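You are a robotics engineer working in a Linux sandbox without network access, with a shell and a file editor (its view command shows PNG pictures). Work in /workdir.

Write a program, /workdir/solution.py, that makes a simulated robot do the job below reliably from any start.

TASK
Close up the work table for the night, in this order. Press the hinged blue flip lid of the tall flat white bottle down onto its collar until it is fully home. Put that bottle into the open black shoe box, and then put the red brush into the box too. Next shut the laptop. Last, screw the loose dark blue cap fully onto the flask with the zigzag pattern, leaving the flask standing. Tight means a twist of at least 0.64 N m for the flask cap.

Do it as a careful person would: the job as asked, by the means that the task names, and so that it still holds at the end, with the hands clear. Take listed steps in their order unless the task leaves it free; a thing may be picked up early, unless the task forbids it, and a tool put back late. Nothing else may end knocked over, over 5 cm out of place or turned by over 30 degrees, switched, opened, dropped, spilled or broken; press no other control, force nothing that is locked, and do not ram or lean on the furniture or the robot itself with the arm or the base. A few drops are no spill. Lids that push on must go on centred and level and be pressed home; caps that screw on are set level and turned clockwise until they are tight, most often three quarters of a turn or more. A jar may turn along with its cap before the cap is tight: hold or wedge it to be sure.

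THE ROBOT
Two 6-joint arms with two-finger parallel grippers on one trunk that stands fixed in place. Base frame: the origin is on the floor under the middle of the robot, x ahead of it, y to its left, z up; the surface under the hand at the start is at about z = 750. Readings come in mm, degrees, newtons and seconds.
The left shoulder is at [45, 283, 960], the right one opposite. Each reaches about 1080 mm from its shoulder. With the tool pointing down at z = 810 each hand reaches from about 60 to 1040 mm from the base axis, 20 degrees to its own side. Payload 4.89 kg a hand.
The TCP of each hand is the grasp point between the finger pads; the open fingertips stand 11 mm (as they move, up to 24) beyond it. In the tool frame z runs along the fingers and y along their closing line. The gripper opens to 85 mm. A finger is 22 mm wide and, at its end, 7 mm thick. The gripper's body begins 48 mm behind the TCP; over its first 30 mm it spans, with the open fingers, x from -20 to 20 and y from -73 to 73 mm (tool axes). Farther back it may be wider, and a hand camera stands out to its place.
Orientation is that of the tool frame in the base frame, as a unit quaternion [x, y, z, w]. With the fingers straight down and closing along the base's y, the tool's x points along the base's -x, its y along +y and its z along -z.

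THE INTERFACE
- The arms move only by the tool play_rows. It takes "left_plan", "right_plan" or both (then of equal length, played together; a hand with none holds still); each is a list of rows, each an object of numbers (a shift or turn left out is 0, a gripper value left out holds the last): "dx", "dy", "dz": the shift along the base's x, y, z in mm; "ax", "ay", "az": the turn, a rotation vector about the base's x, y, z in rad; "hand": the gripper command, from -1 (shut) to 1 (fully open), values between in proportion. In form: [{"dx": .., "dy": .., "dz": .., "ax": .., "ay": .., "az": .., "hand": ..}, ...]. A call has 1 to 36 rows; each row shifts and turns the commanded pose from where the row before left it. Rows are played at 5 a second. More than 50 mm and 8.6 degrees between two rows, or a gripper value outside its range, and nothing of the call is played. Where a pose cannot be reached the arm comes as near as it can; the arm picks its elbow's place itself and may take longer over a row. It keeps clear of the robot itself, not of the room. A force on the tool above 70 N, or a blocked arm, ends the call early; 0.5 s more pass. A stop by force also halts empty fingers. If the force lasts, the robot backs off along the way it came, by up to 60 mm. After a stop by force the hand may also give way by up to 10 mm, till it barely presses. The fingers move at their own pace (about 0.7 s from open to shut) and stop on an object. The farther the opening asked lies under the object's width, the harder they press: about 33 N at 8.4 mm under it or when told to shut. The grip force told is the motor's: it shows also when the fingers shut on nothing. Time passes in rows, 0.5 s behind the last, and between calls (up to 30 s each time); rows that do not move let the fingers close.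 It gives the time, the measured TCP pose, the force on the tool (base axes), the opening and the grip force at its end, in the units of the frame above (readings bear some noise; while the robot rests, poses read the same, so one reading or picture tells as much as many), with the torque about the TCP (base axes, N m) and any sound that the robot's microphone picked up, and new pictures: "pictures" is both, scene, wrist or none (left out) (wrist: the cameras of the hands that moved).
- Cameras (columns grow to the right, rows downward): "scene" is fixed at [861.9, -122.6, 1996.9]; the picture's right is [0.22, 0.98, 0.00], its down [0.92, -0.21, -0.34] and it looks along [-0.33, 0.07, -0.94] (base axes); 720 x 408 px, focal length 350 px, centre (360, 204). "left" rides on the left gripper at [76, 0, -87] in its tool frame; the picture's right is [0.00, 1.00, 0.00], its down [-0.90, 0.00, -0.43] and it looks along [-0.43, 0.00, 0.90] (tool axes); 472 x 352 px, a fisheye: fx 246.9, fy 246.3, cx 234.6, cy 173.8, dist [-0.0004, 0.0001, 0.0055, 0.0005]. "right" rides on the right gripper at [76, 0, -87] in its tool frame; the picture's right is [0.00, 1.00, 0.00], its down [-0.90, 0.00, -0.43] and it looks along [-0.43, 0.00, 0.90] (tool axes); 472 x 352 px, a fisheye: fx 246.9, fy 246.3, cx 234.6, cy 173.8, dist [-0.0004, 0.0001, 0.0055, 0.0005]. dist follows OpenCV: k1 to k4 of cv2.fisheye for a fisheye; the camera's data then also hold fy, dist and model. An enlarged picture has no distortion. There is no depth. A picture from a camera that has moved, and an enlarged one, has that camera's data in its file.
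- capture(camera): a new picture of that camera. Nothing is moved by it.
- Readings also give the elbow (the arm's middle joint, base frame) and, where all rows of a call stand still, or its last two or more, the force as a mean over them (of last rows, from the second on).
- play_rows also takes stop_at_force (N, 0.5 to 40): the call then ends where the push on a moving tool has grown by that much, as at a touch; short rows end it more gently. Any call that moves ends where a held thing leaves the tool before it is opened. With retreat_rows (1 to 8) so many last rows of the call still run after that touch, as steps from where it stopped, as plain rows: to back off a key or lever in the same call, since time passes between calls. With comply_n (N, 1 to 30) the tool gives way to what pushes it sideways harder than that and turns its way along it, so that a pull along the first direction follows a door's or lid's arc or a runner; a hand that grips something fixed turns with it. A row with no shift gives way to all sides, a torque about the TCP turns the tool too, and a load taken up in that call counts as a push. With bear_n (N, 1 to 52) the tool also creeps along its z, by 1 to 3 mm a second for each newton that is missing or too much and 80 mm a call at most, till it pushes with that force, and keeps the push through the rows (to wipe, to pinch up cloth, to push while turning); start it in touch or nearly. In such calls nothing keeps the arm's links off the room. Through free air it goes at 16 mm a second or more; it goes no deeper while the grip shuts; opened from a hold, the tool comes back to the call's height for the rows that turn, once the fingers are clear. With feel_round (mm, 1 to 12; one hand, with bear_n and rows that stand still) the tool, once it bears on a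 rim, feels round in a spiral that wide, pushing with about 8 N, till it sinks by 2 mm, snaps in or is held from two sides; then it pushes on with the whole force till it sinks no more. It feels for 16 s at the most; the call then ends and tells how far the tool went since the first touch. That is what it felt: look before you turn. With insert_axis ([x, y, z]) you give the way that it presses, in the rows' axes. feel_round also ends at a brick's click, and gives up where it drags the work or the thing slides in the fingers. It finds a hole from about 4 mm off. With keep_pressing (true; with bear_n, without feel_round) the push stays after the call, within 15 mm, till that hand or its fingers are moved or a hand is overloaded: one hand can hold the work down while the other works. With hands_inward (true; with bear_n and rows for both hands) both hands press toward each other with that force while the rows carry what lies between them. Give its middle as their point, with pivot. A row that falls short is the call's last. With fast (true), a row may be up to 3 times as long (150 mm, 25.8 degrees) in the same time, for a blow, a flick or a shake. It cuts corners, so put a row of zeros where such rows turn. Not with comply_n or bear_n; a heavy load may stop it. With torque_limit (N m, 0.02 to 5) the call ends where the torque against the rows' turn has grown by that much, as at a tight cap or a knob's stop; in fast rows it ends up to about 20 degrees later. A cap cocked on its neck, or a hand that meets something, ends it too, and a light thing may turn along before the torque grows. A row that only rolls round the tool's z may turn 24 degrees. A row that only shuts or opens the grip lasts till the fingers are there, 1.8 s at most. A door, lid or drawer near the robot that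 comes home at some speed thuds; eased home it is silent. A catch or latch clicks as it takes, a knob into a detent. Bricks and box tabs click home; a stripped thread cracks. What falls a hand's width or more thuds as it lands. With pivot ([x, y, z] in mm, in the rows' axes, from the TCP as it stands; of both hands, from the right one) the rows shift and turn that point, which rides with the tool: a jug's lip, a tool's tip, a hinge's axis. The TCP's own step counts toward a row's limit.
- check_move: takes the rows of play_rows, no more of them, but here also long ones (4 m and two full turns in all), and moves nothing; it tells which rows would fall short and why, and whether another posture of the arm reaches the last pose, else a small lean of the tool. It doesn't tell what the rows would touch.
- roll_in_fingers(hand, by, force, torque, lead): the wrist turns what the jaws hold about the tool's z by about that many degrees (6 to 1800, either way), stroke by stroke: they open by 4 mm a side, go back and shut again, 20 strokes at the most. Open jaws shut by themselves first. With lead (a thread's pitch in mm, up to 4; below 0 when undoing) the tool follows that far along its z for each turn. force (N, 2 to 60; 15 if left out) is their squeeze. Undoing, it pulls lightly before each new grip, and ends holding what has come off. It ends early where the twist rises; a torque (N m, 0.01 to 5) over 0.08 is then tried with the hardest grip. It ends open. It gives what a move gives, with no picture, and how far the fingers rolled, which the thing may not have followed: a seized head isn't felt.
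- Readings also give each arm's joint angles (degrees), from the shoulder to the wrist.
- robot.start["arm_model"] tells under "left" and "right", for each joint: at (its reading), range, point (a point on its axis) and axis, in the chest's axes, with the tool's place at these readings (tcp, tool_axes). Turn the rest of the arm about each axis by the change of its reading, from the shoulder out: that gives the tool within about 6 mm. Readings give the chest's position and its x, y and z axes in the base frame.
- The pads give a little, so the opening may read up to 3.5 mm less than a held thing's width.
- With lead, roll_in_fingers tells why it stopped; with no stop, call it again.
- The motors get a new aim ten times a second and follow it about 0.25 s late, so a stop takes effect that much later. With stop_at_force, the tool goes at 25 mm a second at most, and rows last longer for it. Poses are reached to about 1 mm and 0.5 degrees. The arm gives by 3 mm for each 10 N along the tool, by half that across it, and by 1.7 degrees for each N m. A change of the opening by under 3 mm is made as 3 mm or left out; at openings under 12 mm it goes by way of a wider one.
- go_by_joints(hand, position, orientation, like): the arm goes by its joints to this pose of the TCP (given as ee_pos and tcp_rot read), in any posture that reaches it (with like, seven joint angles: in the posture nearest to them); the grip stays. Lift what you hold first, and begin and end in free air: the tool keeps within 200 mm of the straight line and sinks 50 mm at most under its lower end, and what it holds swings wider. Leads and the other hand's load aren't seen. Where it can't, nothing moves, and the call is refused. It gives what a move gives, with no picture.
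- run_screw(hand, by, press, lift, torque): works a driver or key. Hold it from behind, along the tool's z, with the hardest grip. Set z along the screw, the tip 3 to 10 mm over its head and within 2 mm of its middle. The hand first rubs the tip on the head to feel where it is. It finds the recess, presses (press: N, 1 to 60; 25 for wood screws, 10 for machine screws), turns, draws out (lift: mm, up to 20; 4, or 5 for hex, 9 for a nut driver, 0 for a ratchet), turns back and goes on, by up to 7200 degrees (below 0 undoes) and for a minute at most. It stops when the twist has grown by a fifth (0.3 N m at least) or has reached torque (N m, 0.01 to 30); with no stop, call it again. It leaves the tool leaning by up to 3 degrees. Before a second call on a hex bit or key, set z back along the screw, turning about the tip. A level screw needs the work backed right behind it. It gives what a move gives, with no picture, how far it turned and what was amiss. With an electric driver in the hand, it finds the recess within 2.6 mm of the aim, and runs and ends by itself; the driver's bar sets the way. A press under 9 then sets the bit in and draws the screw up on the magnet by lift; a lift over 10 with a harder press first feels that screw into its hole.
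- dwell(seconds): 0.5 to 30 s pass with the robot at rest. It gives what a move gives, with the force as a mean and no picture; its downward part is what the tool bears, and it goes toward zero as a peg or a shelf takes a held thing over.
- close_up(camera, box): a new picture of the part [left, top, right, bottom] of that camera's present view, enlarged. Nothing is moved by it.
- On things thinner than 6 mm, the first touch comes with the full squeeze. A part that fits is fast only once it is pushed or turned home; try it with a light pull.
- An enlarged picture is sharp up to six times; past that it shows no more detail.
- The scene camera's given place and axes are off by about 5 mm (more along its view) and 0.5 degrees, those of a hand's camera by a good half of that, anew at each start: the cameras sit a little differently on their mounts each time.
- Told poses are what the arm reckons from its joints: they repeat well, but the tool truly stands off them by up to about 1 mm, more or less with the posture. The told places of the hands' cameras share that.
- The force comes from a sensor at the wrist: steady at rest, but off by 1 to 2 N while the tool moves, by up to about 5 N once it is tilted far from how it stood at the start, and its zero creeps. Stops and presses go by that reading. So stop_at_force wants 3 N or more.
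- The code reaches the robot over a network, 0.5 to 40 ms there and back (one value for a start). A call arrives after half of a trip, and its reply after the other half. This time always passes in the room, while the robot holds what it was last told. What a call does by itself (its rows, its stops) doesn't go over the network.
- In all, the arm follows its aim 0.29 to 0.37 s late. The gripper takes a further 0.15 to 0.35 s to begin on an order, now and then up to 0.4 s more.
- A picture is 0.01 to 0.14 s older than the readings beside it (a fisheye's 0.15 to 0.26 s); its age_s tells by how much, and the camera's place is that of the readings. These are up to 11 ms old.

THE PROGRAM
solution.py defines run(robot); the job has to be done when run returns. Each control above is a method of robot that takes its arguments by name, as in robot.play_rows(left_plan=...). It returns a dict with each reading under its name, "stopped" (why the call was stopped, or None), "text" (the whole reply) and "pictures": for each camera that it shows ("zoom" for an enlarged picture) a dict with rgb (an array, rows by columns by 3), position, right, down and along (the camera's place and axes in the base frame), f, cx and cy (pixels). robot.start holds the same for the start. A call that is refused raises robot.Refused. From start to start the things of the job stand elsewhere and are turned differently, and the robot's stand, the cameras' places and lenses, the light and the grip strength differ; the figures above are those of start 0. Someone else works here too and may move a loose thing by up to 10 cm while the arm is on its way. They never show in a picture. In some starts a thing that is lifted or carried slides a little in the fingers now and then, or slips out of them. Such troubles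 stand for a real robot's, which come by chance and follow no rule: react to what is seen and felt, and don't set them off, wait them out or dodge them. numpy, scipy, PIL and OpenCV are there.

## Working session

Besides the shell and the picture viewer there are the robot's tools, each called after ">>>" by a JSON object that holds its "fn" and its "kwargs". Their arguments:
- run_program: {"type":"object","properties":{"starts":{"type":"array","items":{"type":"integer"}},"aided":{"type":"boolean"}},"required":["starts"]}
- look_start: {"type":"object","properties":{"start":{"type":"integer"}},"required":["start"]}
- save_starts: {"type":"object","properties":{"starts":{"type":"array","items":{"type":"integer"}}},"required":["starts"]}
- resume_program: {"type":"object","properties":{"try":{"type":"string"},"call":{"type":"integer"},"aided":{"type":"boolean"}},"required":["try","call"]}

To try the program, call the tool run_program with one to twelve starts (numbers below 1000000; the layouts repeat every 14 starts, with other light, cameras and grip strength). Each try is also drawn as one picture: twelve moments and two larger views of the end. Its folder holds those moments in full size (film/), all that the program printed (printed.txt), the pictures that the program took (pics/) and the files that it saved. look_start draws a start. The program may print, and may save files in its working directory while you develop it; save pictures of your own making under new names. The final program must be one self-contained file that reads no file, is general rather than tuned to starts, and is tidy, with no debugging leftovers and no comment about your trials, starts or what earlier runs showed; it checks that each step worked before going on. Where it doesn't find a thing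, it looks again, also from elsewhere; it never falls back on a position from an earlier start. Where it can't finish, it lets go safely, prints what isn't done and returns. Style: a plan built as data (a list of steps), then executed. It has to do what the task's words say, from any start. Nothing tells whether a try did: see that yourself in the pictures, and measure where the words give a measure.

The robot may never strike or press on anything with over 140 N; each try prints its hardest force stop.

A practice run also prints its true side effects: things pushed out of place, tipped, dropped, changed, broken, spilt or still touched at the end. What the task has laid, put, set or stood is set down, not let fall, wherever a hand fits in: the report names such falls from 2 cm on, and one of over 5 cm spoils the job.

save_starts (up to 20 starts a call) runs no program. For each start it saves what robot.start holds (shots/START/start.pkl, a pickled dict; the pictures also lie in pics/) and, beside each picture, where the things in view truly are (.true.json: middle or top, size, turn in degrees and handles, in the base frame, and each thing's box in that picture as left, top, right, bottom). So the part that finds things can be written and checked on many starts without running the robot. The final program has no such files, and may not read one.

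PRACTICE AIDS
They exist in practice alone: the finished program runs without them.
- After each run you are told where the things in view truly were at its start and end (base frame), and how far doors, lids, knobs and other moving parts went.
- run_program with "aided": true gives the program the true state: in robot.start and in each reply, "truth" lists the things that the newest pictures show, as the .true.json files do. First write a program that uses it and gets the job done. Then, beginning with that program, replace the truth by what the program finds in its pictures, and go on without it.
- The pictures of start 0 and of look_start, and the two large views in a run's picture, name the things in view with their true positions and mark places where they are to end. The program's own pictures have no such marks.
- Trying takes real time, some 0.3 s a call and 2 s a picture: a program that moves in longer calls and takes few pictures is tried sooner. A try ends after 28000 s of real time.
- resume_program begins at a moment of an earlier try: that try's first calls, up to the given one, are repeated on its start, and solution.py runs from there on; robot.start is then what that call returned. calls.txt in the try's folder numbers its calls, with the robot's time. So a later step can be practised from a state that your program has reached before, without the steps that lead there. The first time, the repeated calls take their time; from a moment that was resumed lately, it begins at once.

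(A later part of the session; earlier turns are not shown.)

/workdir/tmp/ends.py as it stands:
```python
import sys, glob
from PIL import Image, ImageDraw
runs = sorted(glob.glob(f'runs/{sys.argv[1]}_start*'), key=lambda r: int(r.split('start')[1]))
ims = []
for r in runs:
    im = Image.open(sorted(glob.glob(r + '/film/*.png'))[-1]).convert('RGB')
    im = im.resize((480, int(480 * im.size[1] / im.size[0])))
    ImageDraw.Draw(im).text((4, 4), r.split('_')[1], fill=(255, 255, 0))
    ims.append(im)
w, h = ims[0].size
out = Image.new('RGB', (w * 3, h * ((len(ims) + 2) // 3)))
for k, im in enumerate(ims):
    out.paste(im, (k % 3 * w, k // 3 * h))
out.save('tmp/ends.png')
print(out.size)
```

```bash
cd /workdir; for s in 184 185 186 187 188 189 190 191 192 193 194 195; do echo "== $s"; cmp runs/067_start$s/solution.py solution.py; cat runs/067_start$s/printed.txt | cut -c1-260 | head -20; done | head -150
```

```text
== 184
1. find the things on the table
2. press the bottle's flip lid home
  the flip lid was pressed down to +1.0 mm from home
3. put the bottle into the box
4. put the brush into the box
5. shut the laptop
  the laptop's lid was pressed down to +1.2 mm from shut
6. screw the cap onto the flask
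  the cap met a twist of 0.92 N m after 353 degrees
7. take the hands clear
Done.
== 185
1. find the things on the table
2. press the bottle's flip lid home
  the flip lid was pressed down to +0.3 mm from home
3. put the bottle into the box
4. put the brush into the box
5. shut the laptop
  the laptop's lid was pressed down to +2.1 mm from shut
6. screw the cap onto the flask
  the cap met a twist of 0.76 N m after 356 degrees
7. take the hands clear
Done.
== 186
1. find the things on the table
2. press the bottle's flip lid home
  the flip lid was pressed down to +0.3 mm from home
3. put the bottle into the box
4. put the brush into the box
5. shut the laptop
  the laptop's lid was pressed down to +1.7 mm from shut
6. screw the cap onto the flask
  the cap met a twist of 0.92 N m after 353 degrees
7. take the hands clear
Done.
== 187
1. find the things on the table
2. press the bottle's flip lid home
  the flip lid was pressed down to -0.2 mm from home
3. put the bottle into the box
4. put the brush into the box
5. shut the laptop
  the laptop's lid was pressed down to +1.2 mm from shut
6. screw the cap onto the flask
  the cap met a twist of 0.92 N m after 351 degrees
7. take the hands clear
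Done.
== 188
1. find the things on the table
2. press the bottle's flip lid home
  the flip lid was pressed down to +1.2 mm from home
3. put the bottle into the box
4. put the brush into the box
5. shut the laptop
  the laptop's lid was pressed down to +2.8 mm from shut
6. screw the cap onto the flask
  the cap met a twist of 0.92 N m after 350 degrees
7. take the hands clear
Done.
== 189
1. find the things on the table
2. press the bottle's flip lid home
  the flip lid was pressed down to +0.3 mm from home
3. put the bottle into the box
4. put the brush into the box
5. shut the laptop
  the laptop's lid was pressed down to +1.8 mm from shut
6. screw the cap onto the flask
  the cap met a twist of 0.92 N m after 354 degrees
7. take the hands clear
Done.
== 190
1. find the things on the table
2. press the bottle's flip lid home
  the flip lid was pressed down to +0.2 mm from home
3. put the bottle into the box
4. put the brush into the box
5. shut the laptop
  the laptop's lid was pressed down to +2.4 mm from shut
6. screw the cap onto the flask
  the cap met a twist of 0.76 N m after 355 degrees
7. take the hands clear
Done.
== 191
1. find the things on the table
2. press the bottle's flip lid home
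  the flip lid was pressed down to +0.6 mm from home
3. put the bottle into the box
4. put the brush into the box
5. shut the laptop
  the laptop's lid was pressed down to +2.9 mm from shut
6. screw the cap onto the flask
  the cap met a twist of 0.92 N m after 355 degrees
7. take the hands clear
Done.
== 192
1. find the things on the table
2. press the bottle's flip lid home
  the flip lid was pressed down to +0.4 mm from home
3. put the bottle into the box
4. put the brush into the box
5. shut the laptop
  the laptop's lid was pressed down to +2.2 mm from shut
6. screw the cap onto the flask
  the cap met a twist of 0.76 N m after 356 degrees
7. take the hands clear
Done.
== 193
1. find the things on the table
2. press the bottle's flip lid home
  the flip lid was pressed down to +0.6 mm from home
3. put the bottle into the box
4. put the brush into the box
5. shut the laptop
  the laptop's lid was pressed down to +2.0 mm from shut
6. screw the cap onto the flask
  the cap slipped out of the fingers
  the cap met a twist of 0.76 N m after 357 degrees
7. take the hands clear
Done.
== 194
1. find the things on the table
2. press the bottle's flip lid home
  the flip lid was pressed down to -0.2 mm from home
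3. put the bottle into the box
4. put the brush into the box
5. shut the laptop
  the laptop's lid was pressed down to +1.4 mm from shut
6. screw the cap onto the flask
  the cap met a twist of 0.92 N m after 351 degrees
7. take the hands clear
Done.
== 195
1. find the things on the table
2. press the bottle's flip lid home
  the flip lid was pressed down to +0.1 mm from home
3. put the bottle into the box
4. put the brush into the box
5. shut the laptop
  the laptop's lid was pressed down to +1.9 mm from shut
6. screw the cap onto the flask
  the cap slipped out of the fingers
  the cap met a twist of 0.92 N m after 350 degrees
7. take the hands clear
Done.
```

>>> {"fn": "run_program", "kwargs": {"starts": [196,197,198,199,200,201,202,203,204,205,206,207]}}

```text
start 196: the program ran to its end; ended at 697 s after 364 calls; force stops 0; side effects: none; picture: runs/068_start196/film.png
truly, at the start (base frame, mm): cream cleaner flip lid middle [360.0, 52.0, 974.0], turned to 110.0 degrees (shut 0.0, open 150.0); cream cleaner middle [385.0, 35.0, 853.0], turned 56.0 degrees; shoe box middle [456.0, 375.0, 808.0], turned -173.0 degrees; red sole brush middle [726.0, 9.0, 770.0], turned 78.0 degrees; laptop lid middle [778.0, 268.0, 866.0], turned to 111.0 degrees (shut 0.0, open 111.0); zigzag-patterned flask middle [522.0, -465.0, 850.0], turned 49.0 degrees; foam cleaner pump middle [696.0, 77.0, 908.0], slid to -0.0 (shut 0.0, open 13.0); pump collar middle [700.0, 79.0, 823.0], turned -60.0 degrees; foam cleaner bottle middle [700.0, 79.0, 812.0], turned -60.0 degrees
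truly, at the end (base frame, mm): cream cleaner flip lid middle [354.0, 367.0, 964.0], turned to -0.0 degrees (shut 0.0, open 150.0); cream cleaner middle [355.0, 367.0, 857.0], turned -82.0 degrees; shoe box middle [456.0, 375.0, 808.0], turned -173.0 degrees; red sole brush middle [498.0, 382.0, 774.0], turned -83.0 degrees; laptop lid middle [923.0, 228.0, 771.0], turned to -0.0 degrees (shut 0.0, open 111.0); zigzag-patterned flask middle [522.0, -463.0, 850.0], turned 39.0 degrees; flask cap middle [522.0, -463.0, 962.0], turned -57.0 degrees
truly, parts that move: cream cleaner flip lid turns from 0 (shut) to 150 (open) degrees: 110 at the start, -0 to 110 on the way, -0 at the end; laptop lid turns from 0 (shut) to 111 (open) degrees: 111 at the start, -0 to 111 on the way, -0 at the end; foam cleaner pump slides from 0 (shut) to 13 (open) mm: -0 at the start, -0 to -0 on the way, -0 at the end; tongue of the black right trainer turns from 0 (shut) to 50 (open) degrees: -0 at the start, -0 to -0 on the way, -0 at the end; tongue of the black left trainer turns from 0 (shut) to 50 (open) degrees: -0 at the start, -0 to -0 on the way, -0 at the end; laptop grave key slides from 0 (shut) to 2 (open) mm: -0 at the start, -0 to -0 on the way, -0 at the end; laptop one key slides from 0 (shut) to 2 (open) mm: -0 at the start, -0 to -0 on the way, -0 at the end; laptop two key slides from 0 (shut) to 2 (open) mm: -0 at the start, -0 to -0 on the way, -0 at the end
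1. find the things on the table
2. press the bottle's flip lid home
  the flip lid was pressed down to +0.3 mm from home
3. put the bottle into the box
4. put the brush into the box
5. shut the laptop
  the laptop's lid was pressed down to +3.5 mm from shut
6. screw the cap onto the flask
  the cap met a twist of 0.92 N m after 361 degrees
7. take the hands clear
Done.

start 197: the program ran to its end; ended at 660 s after 342 calls; force stops 0; side effects: none; picture: runs/068_start197/film.png
truly, at the start (base frame, mm): cream cleaner flip lid middle [514.0, 150.0, 974.0], turned to 110.0 degrees (shut 0.0, open 150.0); cream cleaner middle [543.0, 141.0, 853.0], turned 74.0 degrees; shoe box middle [435.0, 434.0, 808.0], turned -165.0 degrees; red sole brush middle [676.0, 9.0, 770.0], turned 78.0 degrees; laptop lid middle [728.0, 268.0, 866.0], turned to 111.0 degrees (shut 0.0, open 111.0); zigzag-patterned flask middle [453.0, -151.0, 850.0], turned 52.0 degrees; foam cleaner pump middle [646.0, 77.0, 908.0], slid to -0.0 (shut 0.0, open 13.0); pump collar middle [650.0, 79.0, 823.0], turned -60.0 degrees; foam cleaner bottle middle [650.0, 79.0, 812.0], turned -60.0 degrees; laptop backspace key middle [852.0, 361.0, 765.0], slid to -0.0 (shut 0.0, open 2.0)
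truly, at the end (base frame, mm): cream cleaner flip lid middle [528.0, 461.0, 964.0], turned to -0.0 degrees (shut 0.0, open 150.0); cream cleaner middle [529.0, 461.0, 857.0], turned -74.0 degrees; shoe box middle [435.0, 434.0, 808.0], turned -165.0 degrees; red sole brush middle [394.0, 424.0, 774.0], turned -75.0 degrees; laptop lid middle [873.0, 228.0, 771.0], turned to -0.0 degrees (shut 0.0, open 111.0); zigzag-patterned flask middle [452.0, -152.0, 850.0], turned 50.0 degrees
truly, parts that move: cream cleaner flip lid turns from 0 (shut) to 150 (open) degrees: 110 at the start, -0 to 110 on the way, -0 at the end; laptop lid turns from 0 (shut) to 111 (open) degrees: 111 at the start, -0 to 111 on the way, -0 at the end; foam cleaner pump slides from 0 (shut) to 13 (open) mm: -0 at the start, -0 to -0 on the way, -0 at the end; laptop backspace key slides from 0 (shut) to 2 (open) mm: -0 at the start, -0 to -0 on the way, -0 at the end; tongue of the black right trainer turns from 0 (shut) to 50 (open) degrees: -0 at the start, -0 to -0 on the way, -0 at the end; tongue of the black left trainer turns from 0 (shut) to 50 (open) degrees: -0 at the start, -0 to -0 on the way, -0 at the end; laptop grave key slides from 0 (shut) to 2 (open) mm: -0 at the start, -0 to -0 on the way, -0 at the end; laptop one key slides from 0 (shut) to 2 (open) mm: -0 at the start, -0 to -0 on the way, -0 at the end
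1. find the things on the table
2. press the bottle's flip lid home
  the flip lid was pressed down to +0.3 mm from home
3. put the bottle into the box
4. put the brush into the box
5. shut the laptop
  the laptop's lid was pressed down to +2.0 mm from shut
6. screw the cap onto the flask
  the cap met a twist of 0.92 N m after 352 degrees
7. take the hands clear
Done.

start 198: the program ran to its end; ended at 652 s after 330 calls; force stops 0; side effects: none; picture: runs/068_start198/film.png
truly, at the start (base frame, mm): cream cleaner flip lid middle [496.0, -110.0, 974.0], turned to 110.0 degrees (shut 0.0, open 150.0); cream cleaner middle [488.0, -140.0, 853.0], turned -15.0 degrees; shoe box middle [509.0, 306.0, 808.0], turned -146.0 degrees; red sole brush middle [676.0, 9.0, 770.0], turned 79.0 degrees; laptop lid middle [727.0, 268.0, 866.0], turned to 111.0 degrees (shut 0.0, open 111.0); zigzag-patterned flask middle [412.0, -243.0, 850.0], turned -95.0 degrees; foam cleaner pump middle [646.0, 77.0, 908.0], slid to -0.0 (shut 0.0, open 13.0); pump collar middle [650.0, 79.0, 823.0], turned -60.0 degrees; foam cleaner bottle middle [650.0, 79.0, 812.0], turned -60.0 degrees
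truly, at the end (base frame, mm): cream cleaner flip lid middle [426.0, 250.0, 964.0], turned to -0.0 degrees (shut 0.0, open 150.0); cream cleaner middle [427.0, 250.0, 857.0], turned -58.0 degrees; shoe box middle [509.0, 306.0, 808.0], turned -146.0 degrees; red sole brush middle [550.0, 331.0, 774.0], turned -57.0 degrees; laptop lid middle [873.0, 228.0, 771.0], turned to -0.0 degrees (shut 0.0, open 111.0); zigzag-patterned flask middle [412.0, -243.0, 850.0], turned -97.0 degrees
truly, parts that move: cream cleaner flip lid turns from 0 (shut) to 150 (open) degrees: 110 at the start, -0 to 110 on the way, -0 at the end; laptop lid turns from 0 (shut) to 111 (open) degrees: 111 at the start, -0 to 111 on the way, -0 at the end; foam cleaner pump slides from 0 (shut) to 13 (open) mm: -0 at the start, -0 to -0 on the way, -0 at the end; laptop grave key slides from 0 (shut) to 2 (open) mm: -0 at the start, -0 to -0 on the way, -0 at the end; laptop one key slides from 0 (shut) to 2 (open) mm: -0 at the start, -0 to -0 on the way, -0 at the end; laptop two key slides from 0 (shut) to 2 (open) mm: -0 at the start, -0 to -0 on the way, -0 at the end; laptop three key slides from 0 (shut) to 2 (open) mm: -0 at the start, -0 to -0 on the way, -0 at the end; laptop tab key slides from 0 (shut) to 2 (open) mm: -0 at the start, -0 to -0 on the way, -0 at the end
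1. find the things on the table
2. press the bottle's flip lid home
  the flip lid was pressed down to +0.3 mm from home
3. put the bottle into the box
4. put the brush into the box
5. shut the laptop
  the laptop's lid was pressed down to +2.5 mm from shut
6. screw the cap onto the flask
  the cap met a twist of 0.76 N m after 355 degrees
7. take the hands clear
Done.

start 199: the program ran to its end; ended at 707 s after 350 calls; force stops 0; side effects: none; picture: runs/068_start199/film.png
truly, at the start (base frame, mm): cream cleaner flip lid middle [499.0, -155.0, 974.0], turned to 110.0 degrees (shut 0.0, open 150.0); cream cleaner middle [471.0, -168.0, 853.0], turned -66.0 degrees; shoe box middle [433.0, 177.0, 808.0], turned -104.0 degrees; red sole brush middle [676.0, 9.0, 770.0], turned 79.0 degrees; laptop lid middle [727.0, 268.0, 866.0], turned to 111.0 degrees (shut 0.0, open 111.0); zigzag-patterned flask middle [345.0, -115.0, 850.0], turned -172.0 degrees; foam cleaner pump middle [646.0, 77.0, 908.0], slid to -0.0 (shut 0.0, open 13.0); tongue of the black left trainer middle [698.0, -581.0, 838.0], turned to -0.0 degrees (shut 0.0, open 50.0); stiff nylon shoe brush middle [675.0, -408.0, 768.0], turned 99.0 degrees; horsehair shoe brush middle [671.0, -476.0, 772.0], turned 99.0 degrees; narrow detail brush middle [682.0, -327.0, 755.0], turned 107.0 degrees; pump collar middle [650.0, 79.0, 823.0], turned -60.0 degrees; dark grey towel middle [943.0, -593.0, 1272.0], its own corners [[1179.0, -547.0, 1024.0], [719.0, -591.0, 1045.0], [708.0, -638.0, 1023.0], [1158.0, -561.0, 1042.0]], 5% lying open; steel bowl middle [687.0, -143.0, 798.0], turned 90.0 degrees; flask cap middle [450.0, -350.0, 761.0], turned 90.0 degrees; black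 left trainer middle [696.0, -579.0, 811.0], turned 98.0 degrees
truly, at the end (base frame, mm): cream cleaner flip lid middle [404.0, 79.0, 964.0], turned to -0.0 degrees (shut 0.0, open 150.0); cream cleaner middle [404.0, 79.0, 857.0], turned -16.0 degrees; shoe box middle [433.0, 177.0, 808.0], turned -104.0 degrees; red sole brush middle [441.0, 215.0, 774.0], turned -15.0 degrees; laptop lid middle [873.0, 228.0, 771.0], turned to -0.0 degrees (shut 0.0, open 111.0); zigzag-patterned flask middle [344.0, -114.0, 850.0], turned 170.0 degrees
truly, parts that move: cream cleaner flip lid turns from 0 (shut) to 150 (open) degrees: 110 at the start, -0 to 110 on the way, -0 at the end; laptop lid turns from 0 (shut) to 111 (open) degrees: 111 at the start, -0 to 111 on the way, -0 at the end; foam cleaner pump slides from 0 (shut) to 13 (open) mm: -0 at the start, -0 to -0 on the way, -0 at the end; tongue of the black left trainer turns from 0 (shut) to 50 (open) degrees: -0 at the start, -0 to -0 on the way, -0 at the end; laptop esc key slides from 0 (shut) to 2 (open) mm: -0 at the start, -0 to -0 on the way, -0 at the end; laptop grave key slides from 0 (shut) to 2 (open) mm: -0 at the start, -0 to -0 on the way, -0 at the end; laptop one key slides from 0 (shut) to 2 (open) mm: -0 at the start, -0 to -0 on the way, -0 at the end; laptop f three key slides from 0 (shut) to 2 (open) mm: -0 at the start, -0 to -0 on the way, -0 at the end
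1. find the things on the table
2. press the bottle's flip lid home
  the flip lid was pressed down to +0.2 mm from home
3. put the bottle into the box
4. put the brush into the box
5. shut the laptop
  the laptop's lid was pressed down to +2.1 mm from shut
6. screw the cap onto the flask
  the cap met a twist of 0.92 N m after 365 degrees
7. take the hands clear
Done.

start 200: the program ran to its end; ended at 666 s after 343 calls; force stops 0; side effects: none; picture: runs/068_start200/film.png
truly, at the start (base frame, mm): cream cleaner flip lid middle [431.0, 109.0, 974.0], turned to 110.0 degrees (shut 0.0, open 150.0); cream cleaner middle [431.0, 79.0, 853.0], turned -1.0 degrees; shoe box middle [429.0, 289.0, 808.0], turned 103.0 degrees; red sole brush middle [676.0, 59.0, 770.0], turned 78.0 degrees; laptop lid middle [728.0, 318.0, 866.0], turned to 111.0 degrees (shut 0.0, open 111.0); zigzag-patterned flask middle [436.0, -89.0, 850.0], turned -26.0 degrees; foam cleaner pump middle [646.0, 127.0, 908.0], slid to -0.0 (shut 0.0, open 13.0); steel bowl middle [687.0, -94.0, 798.0], turned 90.0 degrees; pump collar middle [650.0, 129.0, 823.0], turned -60.0 degrees; flask cap middle [450.0, -300.0, 761.0], turned 90.0 degrees; narrow detail brush middle [682.0, -277.0, 755.0], turned 107.0 degrees
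truly, at the end (base frame, mm): cream cleaner flip lid middle [407.0, 387.0, 964.0], turned to -0.0 degrees (shut 0.0, open 150.0); cream cleaner middle [407.0, 388.0, 857.0], turned 15.0 degrees; shoe box middle [429.0, 289.0, 808.0], turned 103.0 degrees; red sole brush middle [437.0, 252.0, 774.0], turned -166.0 degrees; laptop lid middle [873.0, 278.0, 771.0], turned to -0.0 degrees (shut 0.0, open 111.0); zigzag-patterned flask middle [436.0, -90.0, 850.0], turned -30.0 degrees
truly, parts that move: cream cleaner flip lid turns from 0 (shut) to 150 (open) degrees: 110 at the start, -0 to 110 on the way, -0 at the end; laptop lid turns from 0 (shut) to 111 (open) degrees: 111 at the start, -0 to 111 on the way, -0 at the end; foam cleaner pump slides from 0 (shut) to 13 (open) mm: -0 at the start, -0 to -0 on the way, -0 at the end; tongue of the black right trainer turns from 0 (shut) to 50 (open) degrees: -0 at the start, -0 to -0 on the way, -0 at the end; tongue of the black left trainer turns from 0 (shut) to 50 (open) degrees: -0 at the start, -0 to -0 on the way, -0 at the end; laptop grave key slides from 0 (shut) to 2 (open) mm: -0 at the start, -0 to -0 on the way, -0 at the end; laptop one key slides from 0 (shut) to 2 (open) mm: -0 at the start, -0 to -0 on the way, -0 at the end; laptop tab key slides from 0 (shut) to 2 (open) mm: -0 at the start, -0 to -0 on the way, -0 at the end
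1. find the things on the table
2. press the bottle's flip lid home
  the flip lid was pressed down to +0.1 mm from home
3. put the bottle into the box
4. put the brush into the box
5. shut the laptop
  the laptop's lid was pressed down to +1.9 mm from shut
6. screw the cap onto the flask
  the cap met a twist of 0.92 N m after 354 degrees
7. take the hands clear
Done.

start 201: the program ran to its end; ended at 893 s after 481 calls; force stops 0; side effects: none; picture: runs/068_start201/film.png
truly, at the start (base frame, mm): cream cleaner flip lid middle [389.0, -5.0, 974.0], turned to 110.0 degrees (shut 0.0, open 150.0); cream cleaner middle [415.0, 11.0, 853.0], turned 121.0 degrees; shoe box middle [397.0, 332.0, 808.0], turned -172.0 degrees; red sole brush middle [676.0, 9.0, 770.0], turned 78.0 degrees; laptop lid middle [728.0, 268.0, 866.0], turned to 111.0 degrees (shut 0.0, open 111.0); zigzag-patterned flask middle [376.0, -235.0, 850.0], turned -119.0 degrees; foam cleaner pump middle [646.0, 77.0, 908.0], slid to -0.0 (shut 0.0, open 13.0); pump collar middle [650.0, 79.0, 823.0], turned -60.0 degrees; foam cleaner bottle middle [650.0, 79.0, 812.0], turned -60.0 degrees
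truly, at the end (base frame, mm): cream cleaner flip lid middle [298.0, 318.0, 964.0], turned to -0.0 degrees (shut 0.0, open 150.0); cream cleaner middle [297.0, 318.0, 857.0], turned 96.0 degrees; shoe box middle [397.0, 332.0, 808.0], turned -172.0 degrees; red sole brush middle [438.0, 338.0, 774.0], turned -82.0 degrees; laptop lid middle [873.0, 228.0, 771.0], turned to -0.0 degrees (shut 0.0, open 111.0); zigzag-patterned flask middle [376.0, -235.0, 850.0], turned -122.0 degrees
truly, parts that move: cream cleaner flip lid turns from 0 (shut) to 150 (open) degrees: 110 at the start, -0 to 110 on the way, -0 at the end; laptop lid turns from 0 (shut) to 111 (open) degrees: 111 at the start, -0 to 111 on the way, -0 at the end; foam cleaner pump slides from 0 (shut) to 13 (open) mm: -0 at the start, -0 to -0 on the way, -0 at the end; laptop esc key slides from 0 (shut) to 2 (open) mm: -0 at the start, -0 to -0 on the way, -0 at the end; laptop f one key slides from 0 (shut) to 2 (open) mm: -0 at the start, -0 to -0 on the way, -0 at the end; laptop f two key slides from 0 (shut) to 2 (open) mm: -0 at the start, -0 to -0 on the way, -0 at the end; laptop grave key slides from 0 (shut) to 2 (open) mm: -0 at the start, -0 to -0 on the way, -0 at the end; laptop one key slides from 0 (shut) to 2 (open) mm: -0 at the start, -0 to -0 on the way, -0 at the end
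1. find the things on the table
2. press the bottle's flip lid home
  the flip lid was pressed down to -0.4 mm from home
3. put the bottle into the box
  the bottle slipped out of the fingers
4. put the brush into the box
5. shut the laptop
  the laptop's lid was pressed down to +0.6 mm from shut
6. screw the cap onto the flask
  the cap met a twist of 0.92 N m after 353 degrees
7. take the hands clear
Done.

start 202: the program ran to its end; ended at 717 s after 344 calls; force stops 0; side effects: none; picture: runs/068_start202/film.png
truly, at the start (base frame, mm): cream cleaner flip lid middle [504.0, -11.0, 974.0], turned to 110.0 degrees (shut 0.0, open 150.0); cream cleaner middle [534.0, -11.0, 853.0], turned 90.0 degrees; shoe box middle [596.0, 355.0, 808.0], turned 90.0 degrees; red sole brush middle [676.0, -41.0, 770.0], turned 78.0 degrees; laptop lid middle [728.0, 218.0, 866.0], turned to 111.0 degrees (shut 0.0, open 111.0); zigzag-patterned flask middle [392.0, -107.0, 850.0], turned -31.0 degrees; foam cleaner pump middle [646.0, 27.0, 908.0], slid to -0.0 (shut 0.0, open 13.0); pump collar middle [650.0, 29.0, 823.0], turned -60.0 degrees
truly, at the end (base frame, mm): cream cleaner flip lid middle [597.0, 456.0, 964.0], turned to -0.0 degrees (shut 0.0, open 150.0); cream cleaner middle [597.0, 456.0, 857.0], turned 180.0 degrees; shoe box middle [596.0, 355.0, 808.0], turned 90.0 degrees; red sole brush middle [597.0, 307.0, 774.0], turned -180.0 degrees; laptop lid middle [873.0, 178.0, 771.0], turned to -0.0 degrees (shut 0.0, open 111.0); zigzag-patterned flask middle [391.0, -107.0, 850.0], turned -34.0 degrees
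truly, parts that move: cream cleaner flip lid turns from 0 (shut) to 150 (open) degrees: 110 at the start, -0 to 110 on the way, -0 at the end; laptop lid turns from 0 (shut) to 111 (open) degrees: 111 at the start, -0 to 111 on the way, -0 at the end; foam cleaner pump slides from 0 (shut) to 13 (open) mm: -0 at the start, -0 to -0 on the way, -0 at the end; laptop f one key slides from 0 (shut) to 2 (open) mm: -0 at the start, -0 to -0 on the way, -0 at the end; laptop f two key slides from 0 (shut) to 2 (open) mm: -0 at the start, -0 to -0 on the way, -0 at the end; laptop esc key slides from 0 (shut) to 2 (open) mm: -0 at the start, -0 to -0 on the way, -0 at the end; laptop f three key slides from 0 (shut) to 2 (open) mm: -0 at the start, -0 to -0 on the way, -0 at the end; laptop f four key slides from 0 (shut) to 2 (open) mm: -0 at the start, -0 to -0 on the way, -0 at the end
1. find the things on the table
2. press the bottle's flip lid home
  the flip lid was pressed down to +0.2 mm from home
3. put the bottle into the box
4. put the brush into the box
  the brush is no longer where it was
5. shut the laptop
  the laptop's lid was pressed down to +1.6 mm from shut
6. screw the cap onto the flask
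  the cap met a twist of 0.92 N m after 353 degrees
7. take the hands clear
Done.

start 203: the program ran to its end; ended at 673 s after 346 calls; force stops 0; side effects: none; picture: runs/068_start203/film.png
truly, at the start (base frame, mm): cream cleaner flip lid middle [309.0, 92.0, 974.0], turned to 110.0 degrees (shut 0.0, open 150.0); cream cleaner middle [339.0, 94.0, 853.0], turned 93.0 degrees; shoe box middle [398.0, 338.0, 808.0], turned -44.0 degrees; red sole brush middle [676.0, 9.0, 770.0], turned 78.0 degrees; laptop lid middle [728.0, 268.0, 866.0], turned to 111.0 degrees (shut 0.0, open 111.0); zigzag-patterned flask middle [470.0, -91.0, 850.0], turned -54.0 degrees; foam cleaner pump middle [646.0, 77.0, 908.0], slid to -0.0 (shut 0.0, open 13.0); pump collar middle [650.0, 79.0, 823.0], turned -60.0 degrees
truly, at the end (base frame, mm): cream cleaner flip lid middle [327.0, 408.0, 964.0], turned to -0.0 degrees (shut 0.0, open 150.0); cream cleaner middle [327.0, 408.0, 857.0], turned -132.0 degrees; shoe box middle [398.0, 338.0, 808.0], turned -44.0 degrees; red sole brush middle [426.0, 313.0, 774.0], turned 47.0 degrees; laptop lid middle [873.0, 228.0, 771.0], turned to -0.0 degrees (shut 0.0, open 111.0); zigzag-patterned flask middle [470.0, -90.0, 850.0], turned -66.0 degrees
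truly, parts that move: cream cleaner flip lid turns from 0 (shut) to 150 (open) degrees: 110 at the start, -0 to 110 on the way, -0 at the end; laptop lid turns from 0 (shut) to 111 (open) degrees: 111 at the start, -0 to 111 on the way, -0 at the end; foam cleaner pump slides from 0 (shut) to 13 (open) mm: -0 at the start, -0 to -0 on the way, -0 at the end; tongue of the black right trainer turns from 0 (shut) to 50 (open) degrees: -0 at the start, -0 to -0 on the way, -0 at the end; tongue of the black left trainer turns from 0 (shut) to 50 (open) degrees: -0 at the start, -0 to -0 on the way, -0 at the end; laptop grave key slides from 0 (shut) to 2 (open) mm: -0 at the start, -0 to -0 on the way, -0 at the end; laptop one key slides from 0 (shut) to 2 (open) mm: -0 at the start, -0 to -0 on the way, -0 at the end; laptop two key slides from 0 (shut) to 2 (open) mm: -0 at the start, -0 to -0 on the way, -0 at the end
1. find the things on the table
2. press the bottle's flip lid home
  the flip lid was pressed down to +0.0 mm from home
3. put the bottle into the box
4. put the brush into the box
5. shut the laptop
  the laptop's lid was pressed down to +1.4 mm from shut
6. screw the cap onto the flask
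  the cap met a twist of 0.92 N m after 362 degrees
7. take the hands clear
Done.

start 204: the program ran to its end; ended at 667 s after 339 calls; force stops 0; side effects: none; picture: runs/068_start204/film.png
truly, at the start (base frame, mm): cream cleaner flip lid middle [545.0, -30.0, 974.0], turned to 110.0 degrees (shut 0.0, open 150.0); cream cleaner middle [570.0, -13.0, 853.0], turned 123.0 degrees; shoe box middle [538.0, 328.0, 808.0], turned 130.0 degrees; red sole brush middle [726.0, 9.0, 770.0], turned 78.0 degrees; laptop lid middle [778.0, 268.0, 866.0], turned to 111.0 degrees (shut 0.0, open 111.0); zigzag-patterned flask middle [434.0, -146.0, 850.0], turned -143.0 degrees; foam cleaner pump middle [696.0, 77.0, 908.0], slid to -0.0 (shut 0.0, open 13.0); pump collar middle [700.0, 79.0, 823.0], turned -60.0 degrees; foam cleaner bottle middle [700.0, 79.0, 812.0], turned -60.0 degrees; flask cap middle [500.0, -350.0, 761.0], turned 90.0 degrees
truly, at the end (base frame, mm): cream cleaner flip lid middle [472.0, 405.0, 964.0], turned to -0.0 degrees (shut 0.0, open 150.0); cream cleaner middle [472.0, 406.0, 857.0], turned 38.0 degrees; shoe box middle [538.0, 328.0, 808.0], turned 130.0 degrees; red sole brush middle [570.0, 290.0, 774.0], turned -140.0 degrees; laptop lid middle [923.0, 228.0, 771.0], turned to -0.0 degrees (shut 0.0, open 111.0); zigzag-patterned flask middle [435.0, -146.0, 850.0], turned -144.0 degrees
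truly, parts that move: cream cleaner flip lid turns from 0 (shut) to 150 (open) degrees: 110 at the start, -0 to 110 on the way, -0 at the end; laptop lid turns from 0 (shut) to 111 (open) degrees: 111 at the start, -0 to 111 on the way, -0 at the end; foam cleaner pump slides from 0 (shut) to 13 (open) mm: -0 at the start, -0 to -0 on the way, -0 at the end; laptop grave key slides from 0 (shut) to 2 (open) mm: -0 at the start, -0 to -0 on the way, -0 at the end; laptop one key slides from 0 (shut) to 2 (open) mm: -0 at the start, -0 to -0 on the way, -0 at the end; laptop two key slides from 0 (shut) to 2 (open) mm: -0 at the start, -0 to -0 on the way, -0 at the end; laptop three key slides from 0 (shut) to 2 (open) mm: -0 at the start, -0 to -0 on the way, -0 at the end; laptop tab key slides from 0 (shut) to 2 (open) mm: -0 at the start, -0 to -0 on the way, -0 at the end
1. find the things on the table
2. press the bottle's flip lid home
  the flip lid was pressed down to -0.4 mm from home
3. put the bottle into the box
4. put the brush into the box
5. shut the laptop
  the laptop's lid was pressed down to +1.2 mm from shut
6. screw the cap onto the flask
  the cap met a twist of 0.76 N m after 356 degrees
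7. take the hands clear
Done.

start 205: the program ran to its end; ended at 703 s after 376 calls; force stops 0; side effects: none; picture: runs/068_start205/film.png
truly, at the start (base frame, mm): cream cleaner flip lid middle [325.0, 116.0, 974.0], turned to 110.0 degrees (shut 0.0, open 150.0); cream cleaner middle [296.0, 125.0, 853.0], turned -107.0 degrees; shoe box middle [529.0, 395.0, 808.0], turned 167.0 degrees; red sole brush middle [676.0, 59.0, 770.0], turned 78.0 degrees; laptop lid middle [728.0, 318.0, 866.0], turned to 111.0 degrees (shut 0.0, open 111.0); zigzag-patterned flask middle [474.0, -95.0, 850.0], turned -126.0 degrees; foam cleaner pump middle [646.0, 127.0, 908.0], slid to -0.0 (shut 0.0, open 13.0); pump collar middle [650.0, 129.0, 823.0], turned -60.0 degrees; foam cleaner bottle middle [650.0, 129.0, 812.0], turned -60.0 degrees; steel bowl middle [687.0, -94.0, 798.0], turned 90.0 degrees; laptop f nine key middle [814.0, 333.0, 765.0], slid to -0.0 (shut 0.0, open 2.0); laptop f ten key middle [819.0, 351.0, 765.0], slid to -0.0 (shut 0.0, open 2.0); laptop f eleven key middle [824.0, 370.0, 765.0], slid to -0.0 (shut 0.0, open 2.0); laptop f twelve key middle [829.0, 388.0, 765.0], slid to -0.0 (shut 0.0, open 2.0); laptop del key middle [834.0, 406.0, 765.0], slid to -0.0 (shut 0.0, open 2.0); laptop nine key middle [829.0, 329.0, 765.0], slid to -0.0 (shut 0.0, open 2.0)
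truly, at the end (base frame, mm): cream cleaner flip lid middle [431.0, 418.0, 964.0], turned to -0.0 degrees (shut 0.0, open 150.0); cream cleaner middle [431.0, 418.0, 857.0], turned 77.0 degrees; shoe box middle [529.0, 395.0, 808.0], turned 167.0 degrees; red sole brush middle [568.0, 388.0, 774.0], turned -103.0 degrees; laptop lid middle [873.0, 278.0, 771.0], turned to -0.0 degrees (shut 0.0, open 111.0); zigzag-patterned flask middle [472.0, -94.0, 850.0], turned -129.0 degrees
truly, parts that move: cream cleaner flip lid turns from 0 (shut) to 150 (open) degrees: 110 at the start, -0 to 110 on the way, -0 at the end; laptop lid turns from 0 (shut) to 111 (open) degrees: 111 at the start, -0 to 111 on the way, -0 at the end; foam cleaner pump slides from 0 (shut) to 13 (open) mm: -0 at the start, -0 to -0 on the way, -0 at the end; laptop f nine key slides from 0 (shut) to 2 (open) mm: -0 at the start, -0 to -0 on the way, -0 at the end; laptop f ten key slides from 0 (shut) to 2 (open) mm: -0 at the start, -0 to -0 on the way, -0 at the end; laptop f eleven key slides from 0 (shut) to 2 (open) mm: -0 at the start, -0 to -0 on the way, -0 at the end; laptop f twelve key slides from 0 (shut) to 2 (open) mm: -0 at the start, -0 to -0 on the way, -0 at the end; laptop del key slides from 0 (shut) to 2 (open) mm: -0 at the start, -0 to -0 on the way, -0 at the end
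1. find the things on the table
2. press the bottle's flip lid home
  the flip lid was pressed down to -0.1 mm from home
3. put the bottle into the box
4. put the brush into the box
  the fingers did not come down on the brush
5. shut the laptop
  the laptop's lid was pressed down to +1.8 mm from shut
6. screw the cap onto the flask
  the cap met a twist of 0.76 N m after 353 degrees
7. take the hands clear
Done.

start 206: the program ran to its end; ended at 664 s after 347 calls; force stops 0; side effects: none; picture: runs/068_start206/film.png
truly, at the start (base frame, mm): cream cleaner flip lid middle [373.0, -214.0, 974.0], turned to 110.0 degrees (shut 0.0, open 150.0); cream cleaner middle [343.0, -220.0, 853.0], turned -78.0 degrees; shoe box middle [428.0, 386.0, 808.0], turned -39.0 degrees; red sole brush middle [676.0, 9.0, 770.0], turned 79.0 degrees; laptop lid middle [727.0, 268.0, 866.0], turned to 111.0 degrees (shut 0.0, open 111.0); zigzag-patterned flask middle [434.0, -89.0, 850.0], turned -152.0 degrees; foam cleaner pump middle [646.0, 77.0, 908.0], slid to -0.0 (shut 0.0, open 13.0); flask cap middle [450.0, -350.0, 761.0], turned 90.0 degrees; pump collar middle [650.0, 79.0, 823.0], turned -60.0 degrees; stiff nylon shoe brush middle [675.0, -408.0, 768.0], turned 99.0 degrees; narrow detail brush middle [682.0, -327.0, 755.0], turned 107.0 degrees; steel bowl middle [687.0, -143.0, 798.0], turned 90.0 degrees
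truly, at the end (base frame, mm): cream cleaner flip lid middle [351.0, 449.0, 964.0], turned to -0.0 degrees (shut 0.0, open 150.0); cream cleaner middle [351.0, 449.0, 857.0], turned -131.0 degrees; shoe box middle [428.0, 386.0, 808.0], turned -39.0 degrees; red sole brush middle [457.0, 361.0, 774.0], turned 51.0 degrees; laptop lid middle [873.0, 228.0, 771.0], turned to -0.0 degrees (shut 0.0, open 111.0); zigzag-patterned flask middle [434.0, -89.0, 850.0], turned -166.0 degrees
truly, parts that move: cream cleaner flip lid turns from 0 (shut) to 150 (open) degrees: 110 at the start, -0 to 110 on the way, -0 at the end; laptop lid turns from 0 (shut) to 111 (open) degrees: 111 at the start, -0 to 111 on the way, -0 at the end; foam cleaner pump slides from 0 (shut) to 13 (open) mm: -0 at the start, -0 to -0 on the way, -0 at the end; laptop esc key slides from 0 (shut) to 2 (open) mm: -0 at the start, -0 to -0 on the way, -0 at the end; laptop f one key slides from 0 (shut) to 2 (open) mm: -0 at the start, -0 to -0 on the way, -0 at the end; laptop f two key slides from 0 (shut) to 2 (open) mm: -0 at the start, -0 to -0 on the way, -0 at the end; laptop grave key slides from 0 (shut) to 2 (open) mm: -0 at the start, -0 to -0 on the way, -0 at the end; laptop one key slides from 0 (shut) to 2 (open) mm: -0 at the start, -0 to -0 on the way, -0 at the end
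1. find the things on the table
2. press the bottle's flip lid home
  the flip lid was pressed down to +0.2 mm from home
3. put the bottle into the box
4. put the brush into the box
5. shut the laptop
  the laptop's lid was pressed down to +1.9 mm from shut
6. screw the cap onto the flask
  the cap met a twist of 0.92 N m after 363 degrees
7. take the hands clear
Done.

start 207: the program ran to its end; ended at 800 s after 434 calls; force stops 0; side effects: none; picture: runs/068_start207/film.png
truly, at the start (base frame, mm): cream cleaner flip lid middle [481.0, -114.0, 974.0], turned to 110.0 degrees (shut 0.0, open 150.0); cream cleaner middle [463.0, -139.0, 853.0], turned -36.0 degrees; shoe box middle [497.0, 350.0, 808.0], turned -56.0 degrees; red sole brush middle [618.0, 124.0, 770.0], turned 97.0 degrees; laptop lid middle [778.0, 218.0, 866.0], turned to 111.0 degrees (shut 0.0, open 111.0); zigzag-patterned flask middle [467.0, -489.0, 850.0], turned -102.0 degrees; foam cleaner pump middle [696.0, 27.0, 908.0], slid to -0.0 (shut 0.0, open 13.0); flask cap middle [500.0, -400.0, 761.0], turned 90.0 degrees; stiff nylon shoe brush middle [725.0, -458.0, 768.0], turned 99.0 degrees; tongue of the black left trainer middle [748.0, -631.0, 838.0], turned to -0.0 degrees (shut 0.0, open 50.0); pump collar middle [700.0, 29.0, 823.0], turned -60.0 degrees; horsehair shoe brush middle [721.0, -526.0, 772.0], turned 99.0 degrees; narrow detail brush middle [732.0, -377.0, 755.0], turned 107.0 degrees; steel bowl middle [737.0, -194.0, 798.0], turned 90.0 degrees; black left trainer middle [746.0, -629.0, 811.0], turned 98.0 degrees
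truly, at the end (base frame, mm): cream cleaner flip lid middle [551.0, 265.0, 964.0], turned to -0.0 degrees (shut 0.0, open 150.0); cream cleaner middle [551.0, 266.0, 857.0], turned 34.0 degrees; shoe box middle [497.0, 350.0, 808.0], turned -56.0 degrees; red sole brush middle [469.0, 389.0, 774.0], turned 34.0 degrees; laptop lid middle [923.0, 178.0, 771.0], turned to -0.0 degrees (shut 0.0, open 111.0); zigzag-patterned flask middle [465.0, -488.0, 850.0], turned -115.0 degrees; flask cap middle [465.0, -488.0, 962.0], turned 7.0 degrees
truly, parts that move: cream cleaner flip lid turns from 0 (shut) to 150 (open) degrees: 110 at the start, -0 to 110 on the way, -0 at the end; laptop lid turns from 0 (shut) to 111 (open) degrees: 111 at the start, -0 to 111 on the way, -0 at the end; foam cleaner pump slides from 0 (shut) to 13 (open) mm: -0 at the start, -0 to -0 on the way, -0 at the end; tongue of the black left trainer turns from 0 (shut) to 50 (open) degrees: -0 at the start, -0 to -0 on the way, -0 at the end; laptop one key slides from 0 (shut) to 2 (open) mm: -0 at the start, -0 to -0 on the way, -0 at the end; laptop four key slides from 0 (shut) to 2 (open) mm: -0 at the start, -0 to -0 on the way, -0 at the end; laptop five key slides from 0 (shut) to 2 (open) mm: -0 at the start, -0 to -0 on the way, -0 at the end; laptop tab key slides from 0 (shut) to 2 (open) mm: -0 at the start, -0 to -0 on the way, -0 at the end
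1. find the things on the table
2. press the bottle's flip lid home
  the flip lid was pressed down to +0.1 mm from home
3. put the bottle into the box
4. put the brush into the box
5. shut the laptop
  the laptop's lid was pressed down to +1.9 mm from shut
6. screw the cap onto the flask
  the cap slipped out of the fingers
  the cap met a twist of 0.92 N m after 362 degrees
7. take the hands clear
Done.
```

```bash
cd /workdir; python3 tmp/ends.py 068; grep -n -i -E "stop|force" runs/068_start205/calls.txt | head -40 | cut -c1-220; head -5 runs/068_start205/calls.txt | cut -c1-300
```

```text
(1440, 1200)
1 4.3 s play_rows
2 7.8 s play_rows
3 8.8 s dwell
4 8.8 s capture
5 11.5 s play_rows
```

View /workdir/tmp/ends.png

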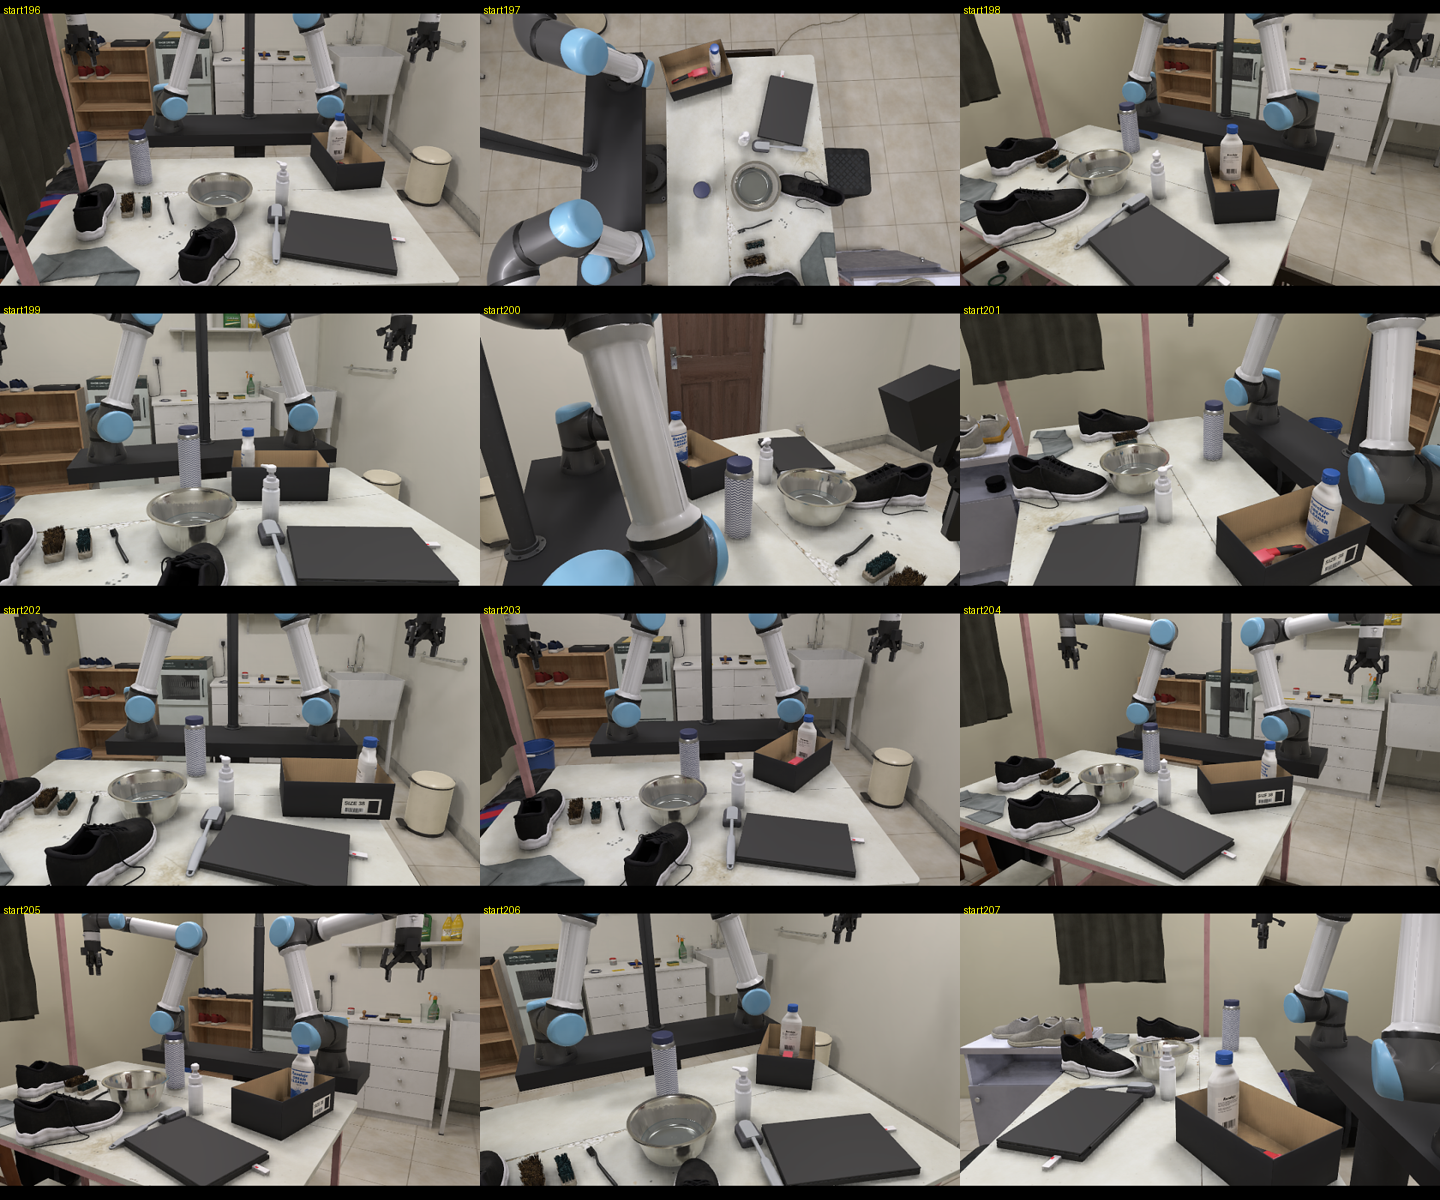

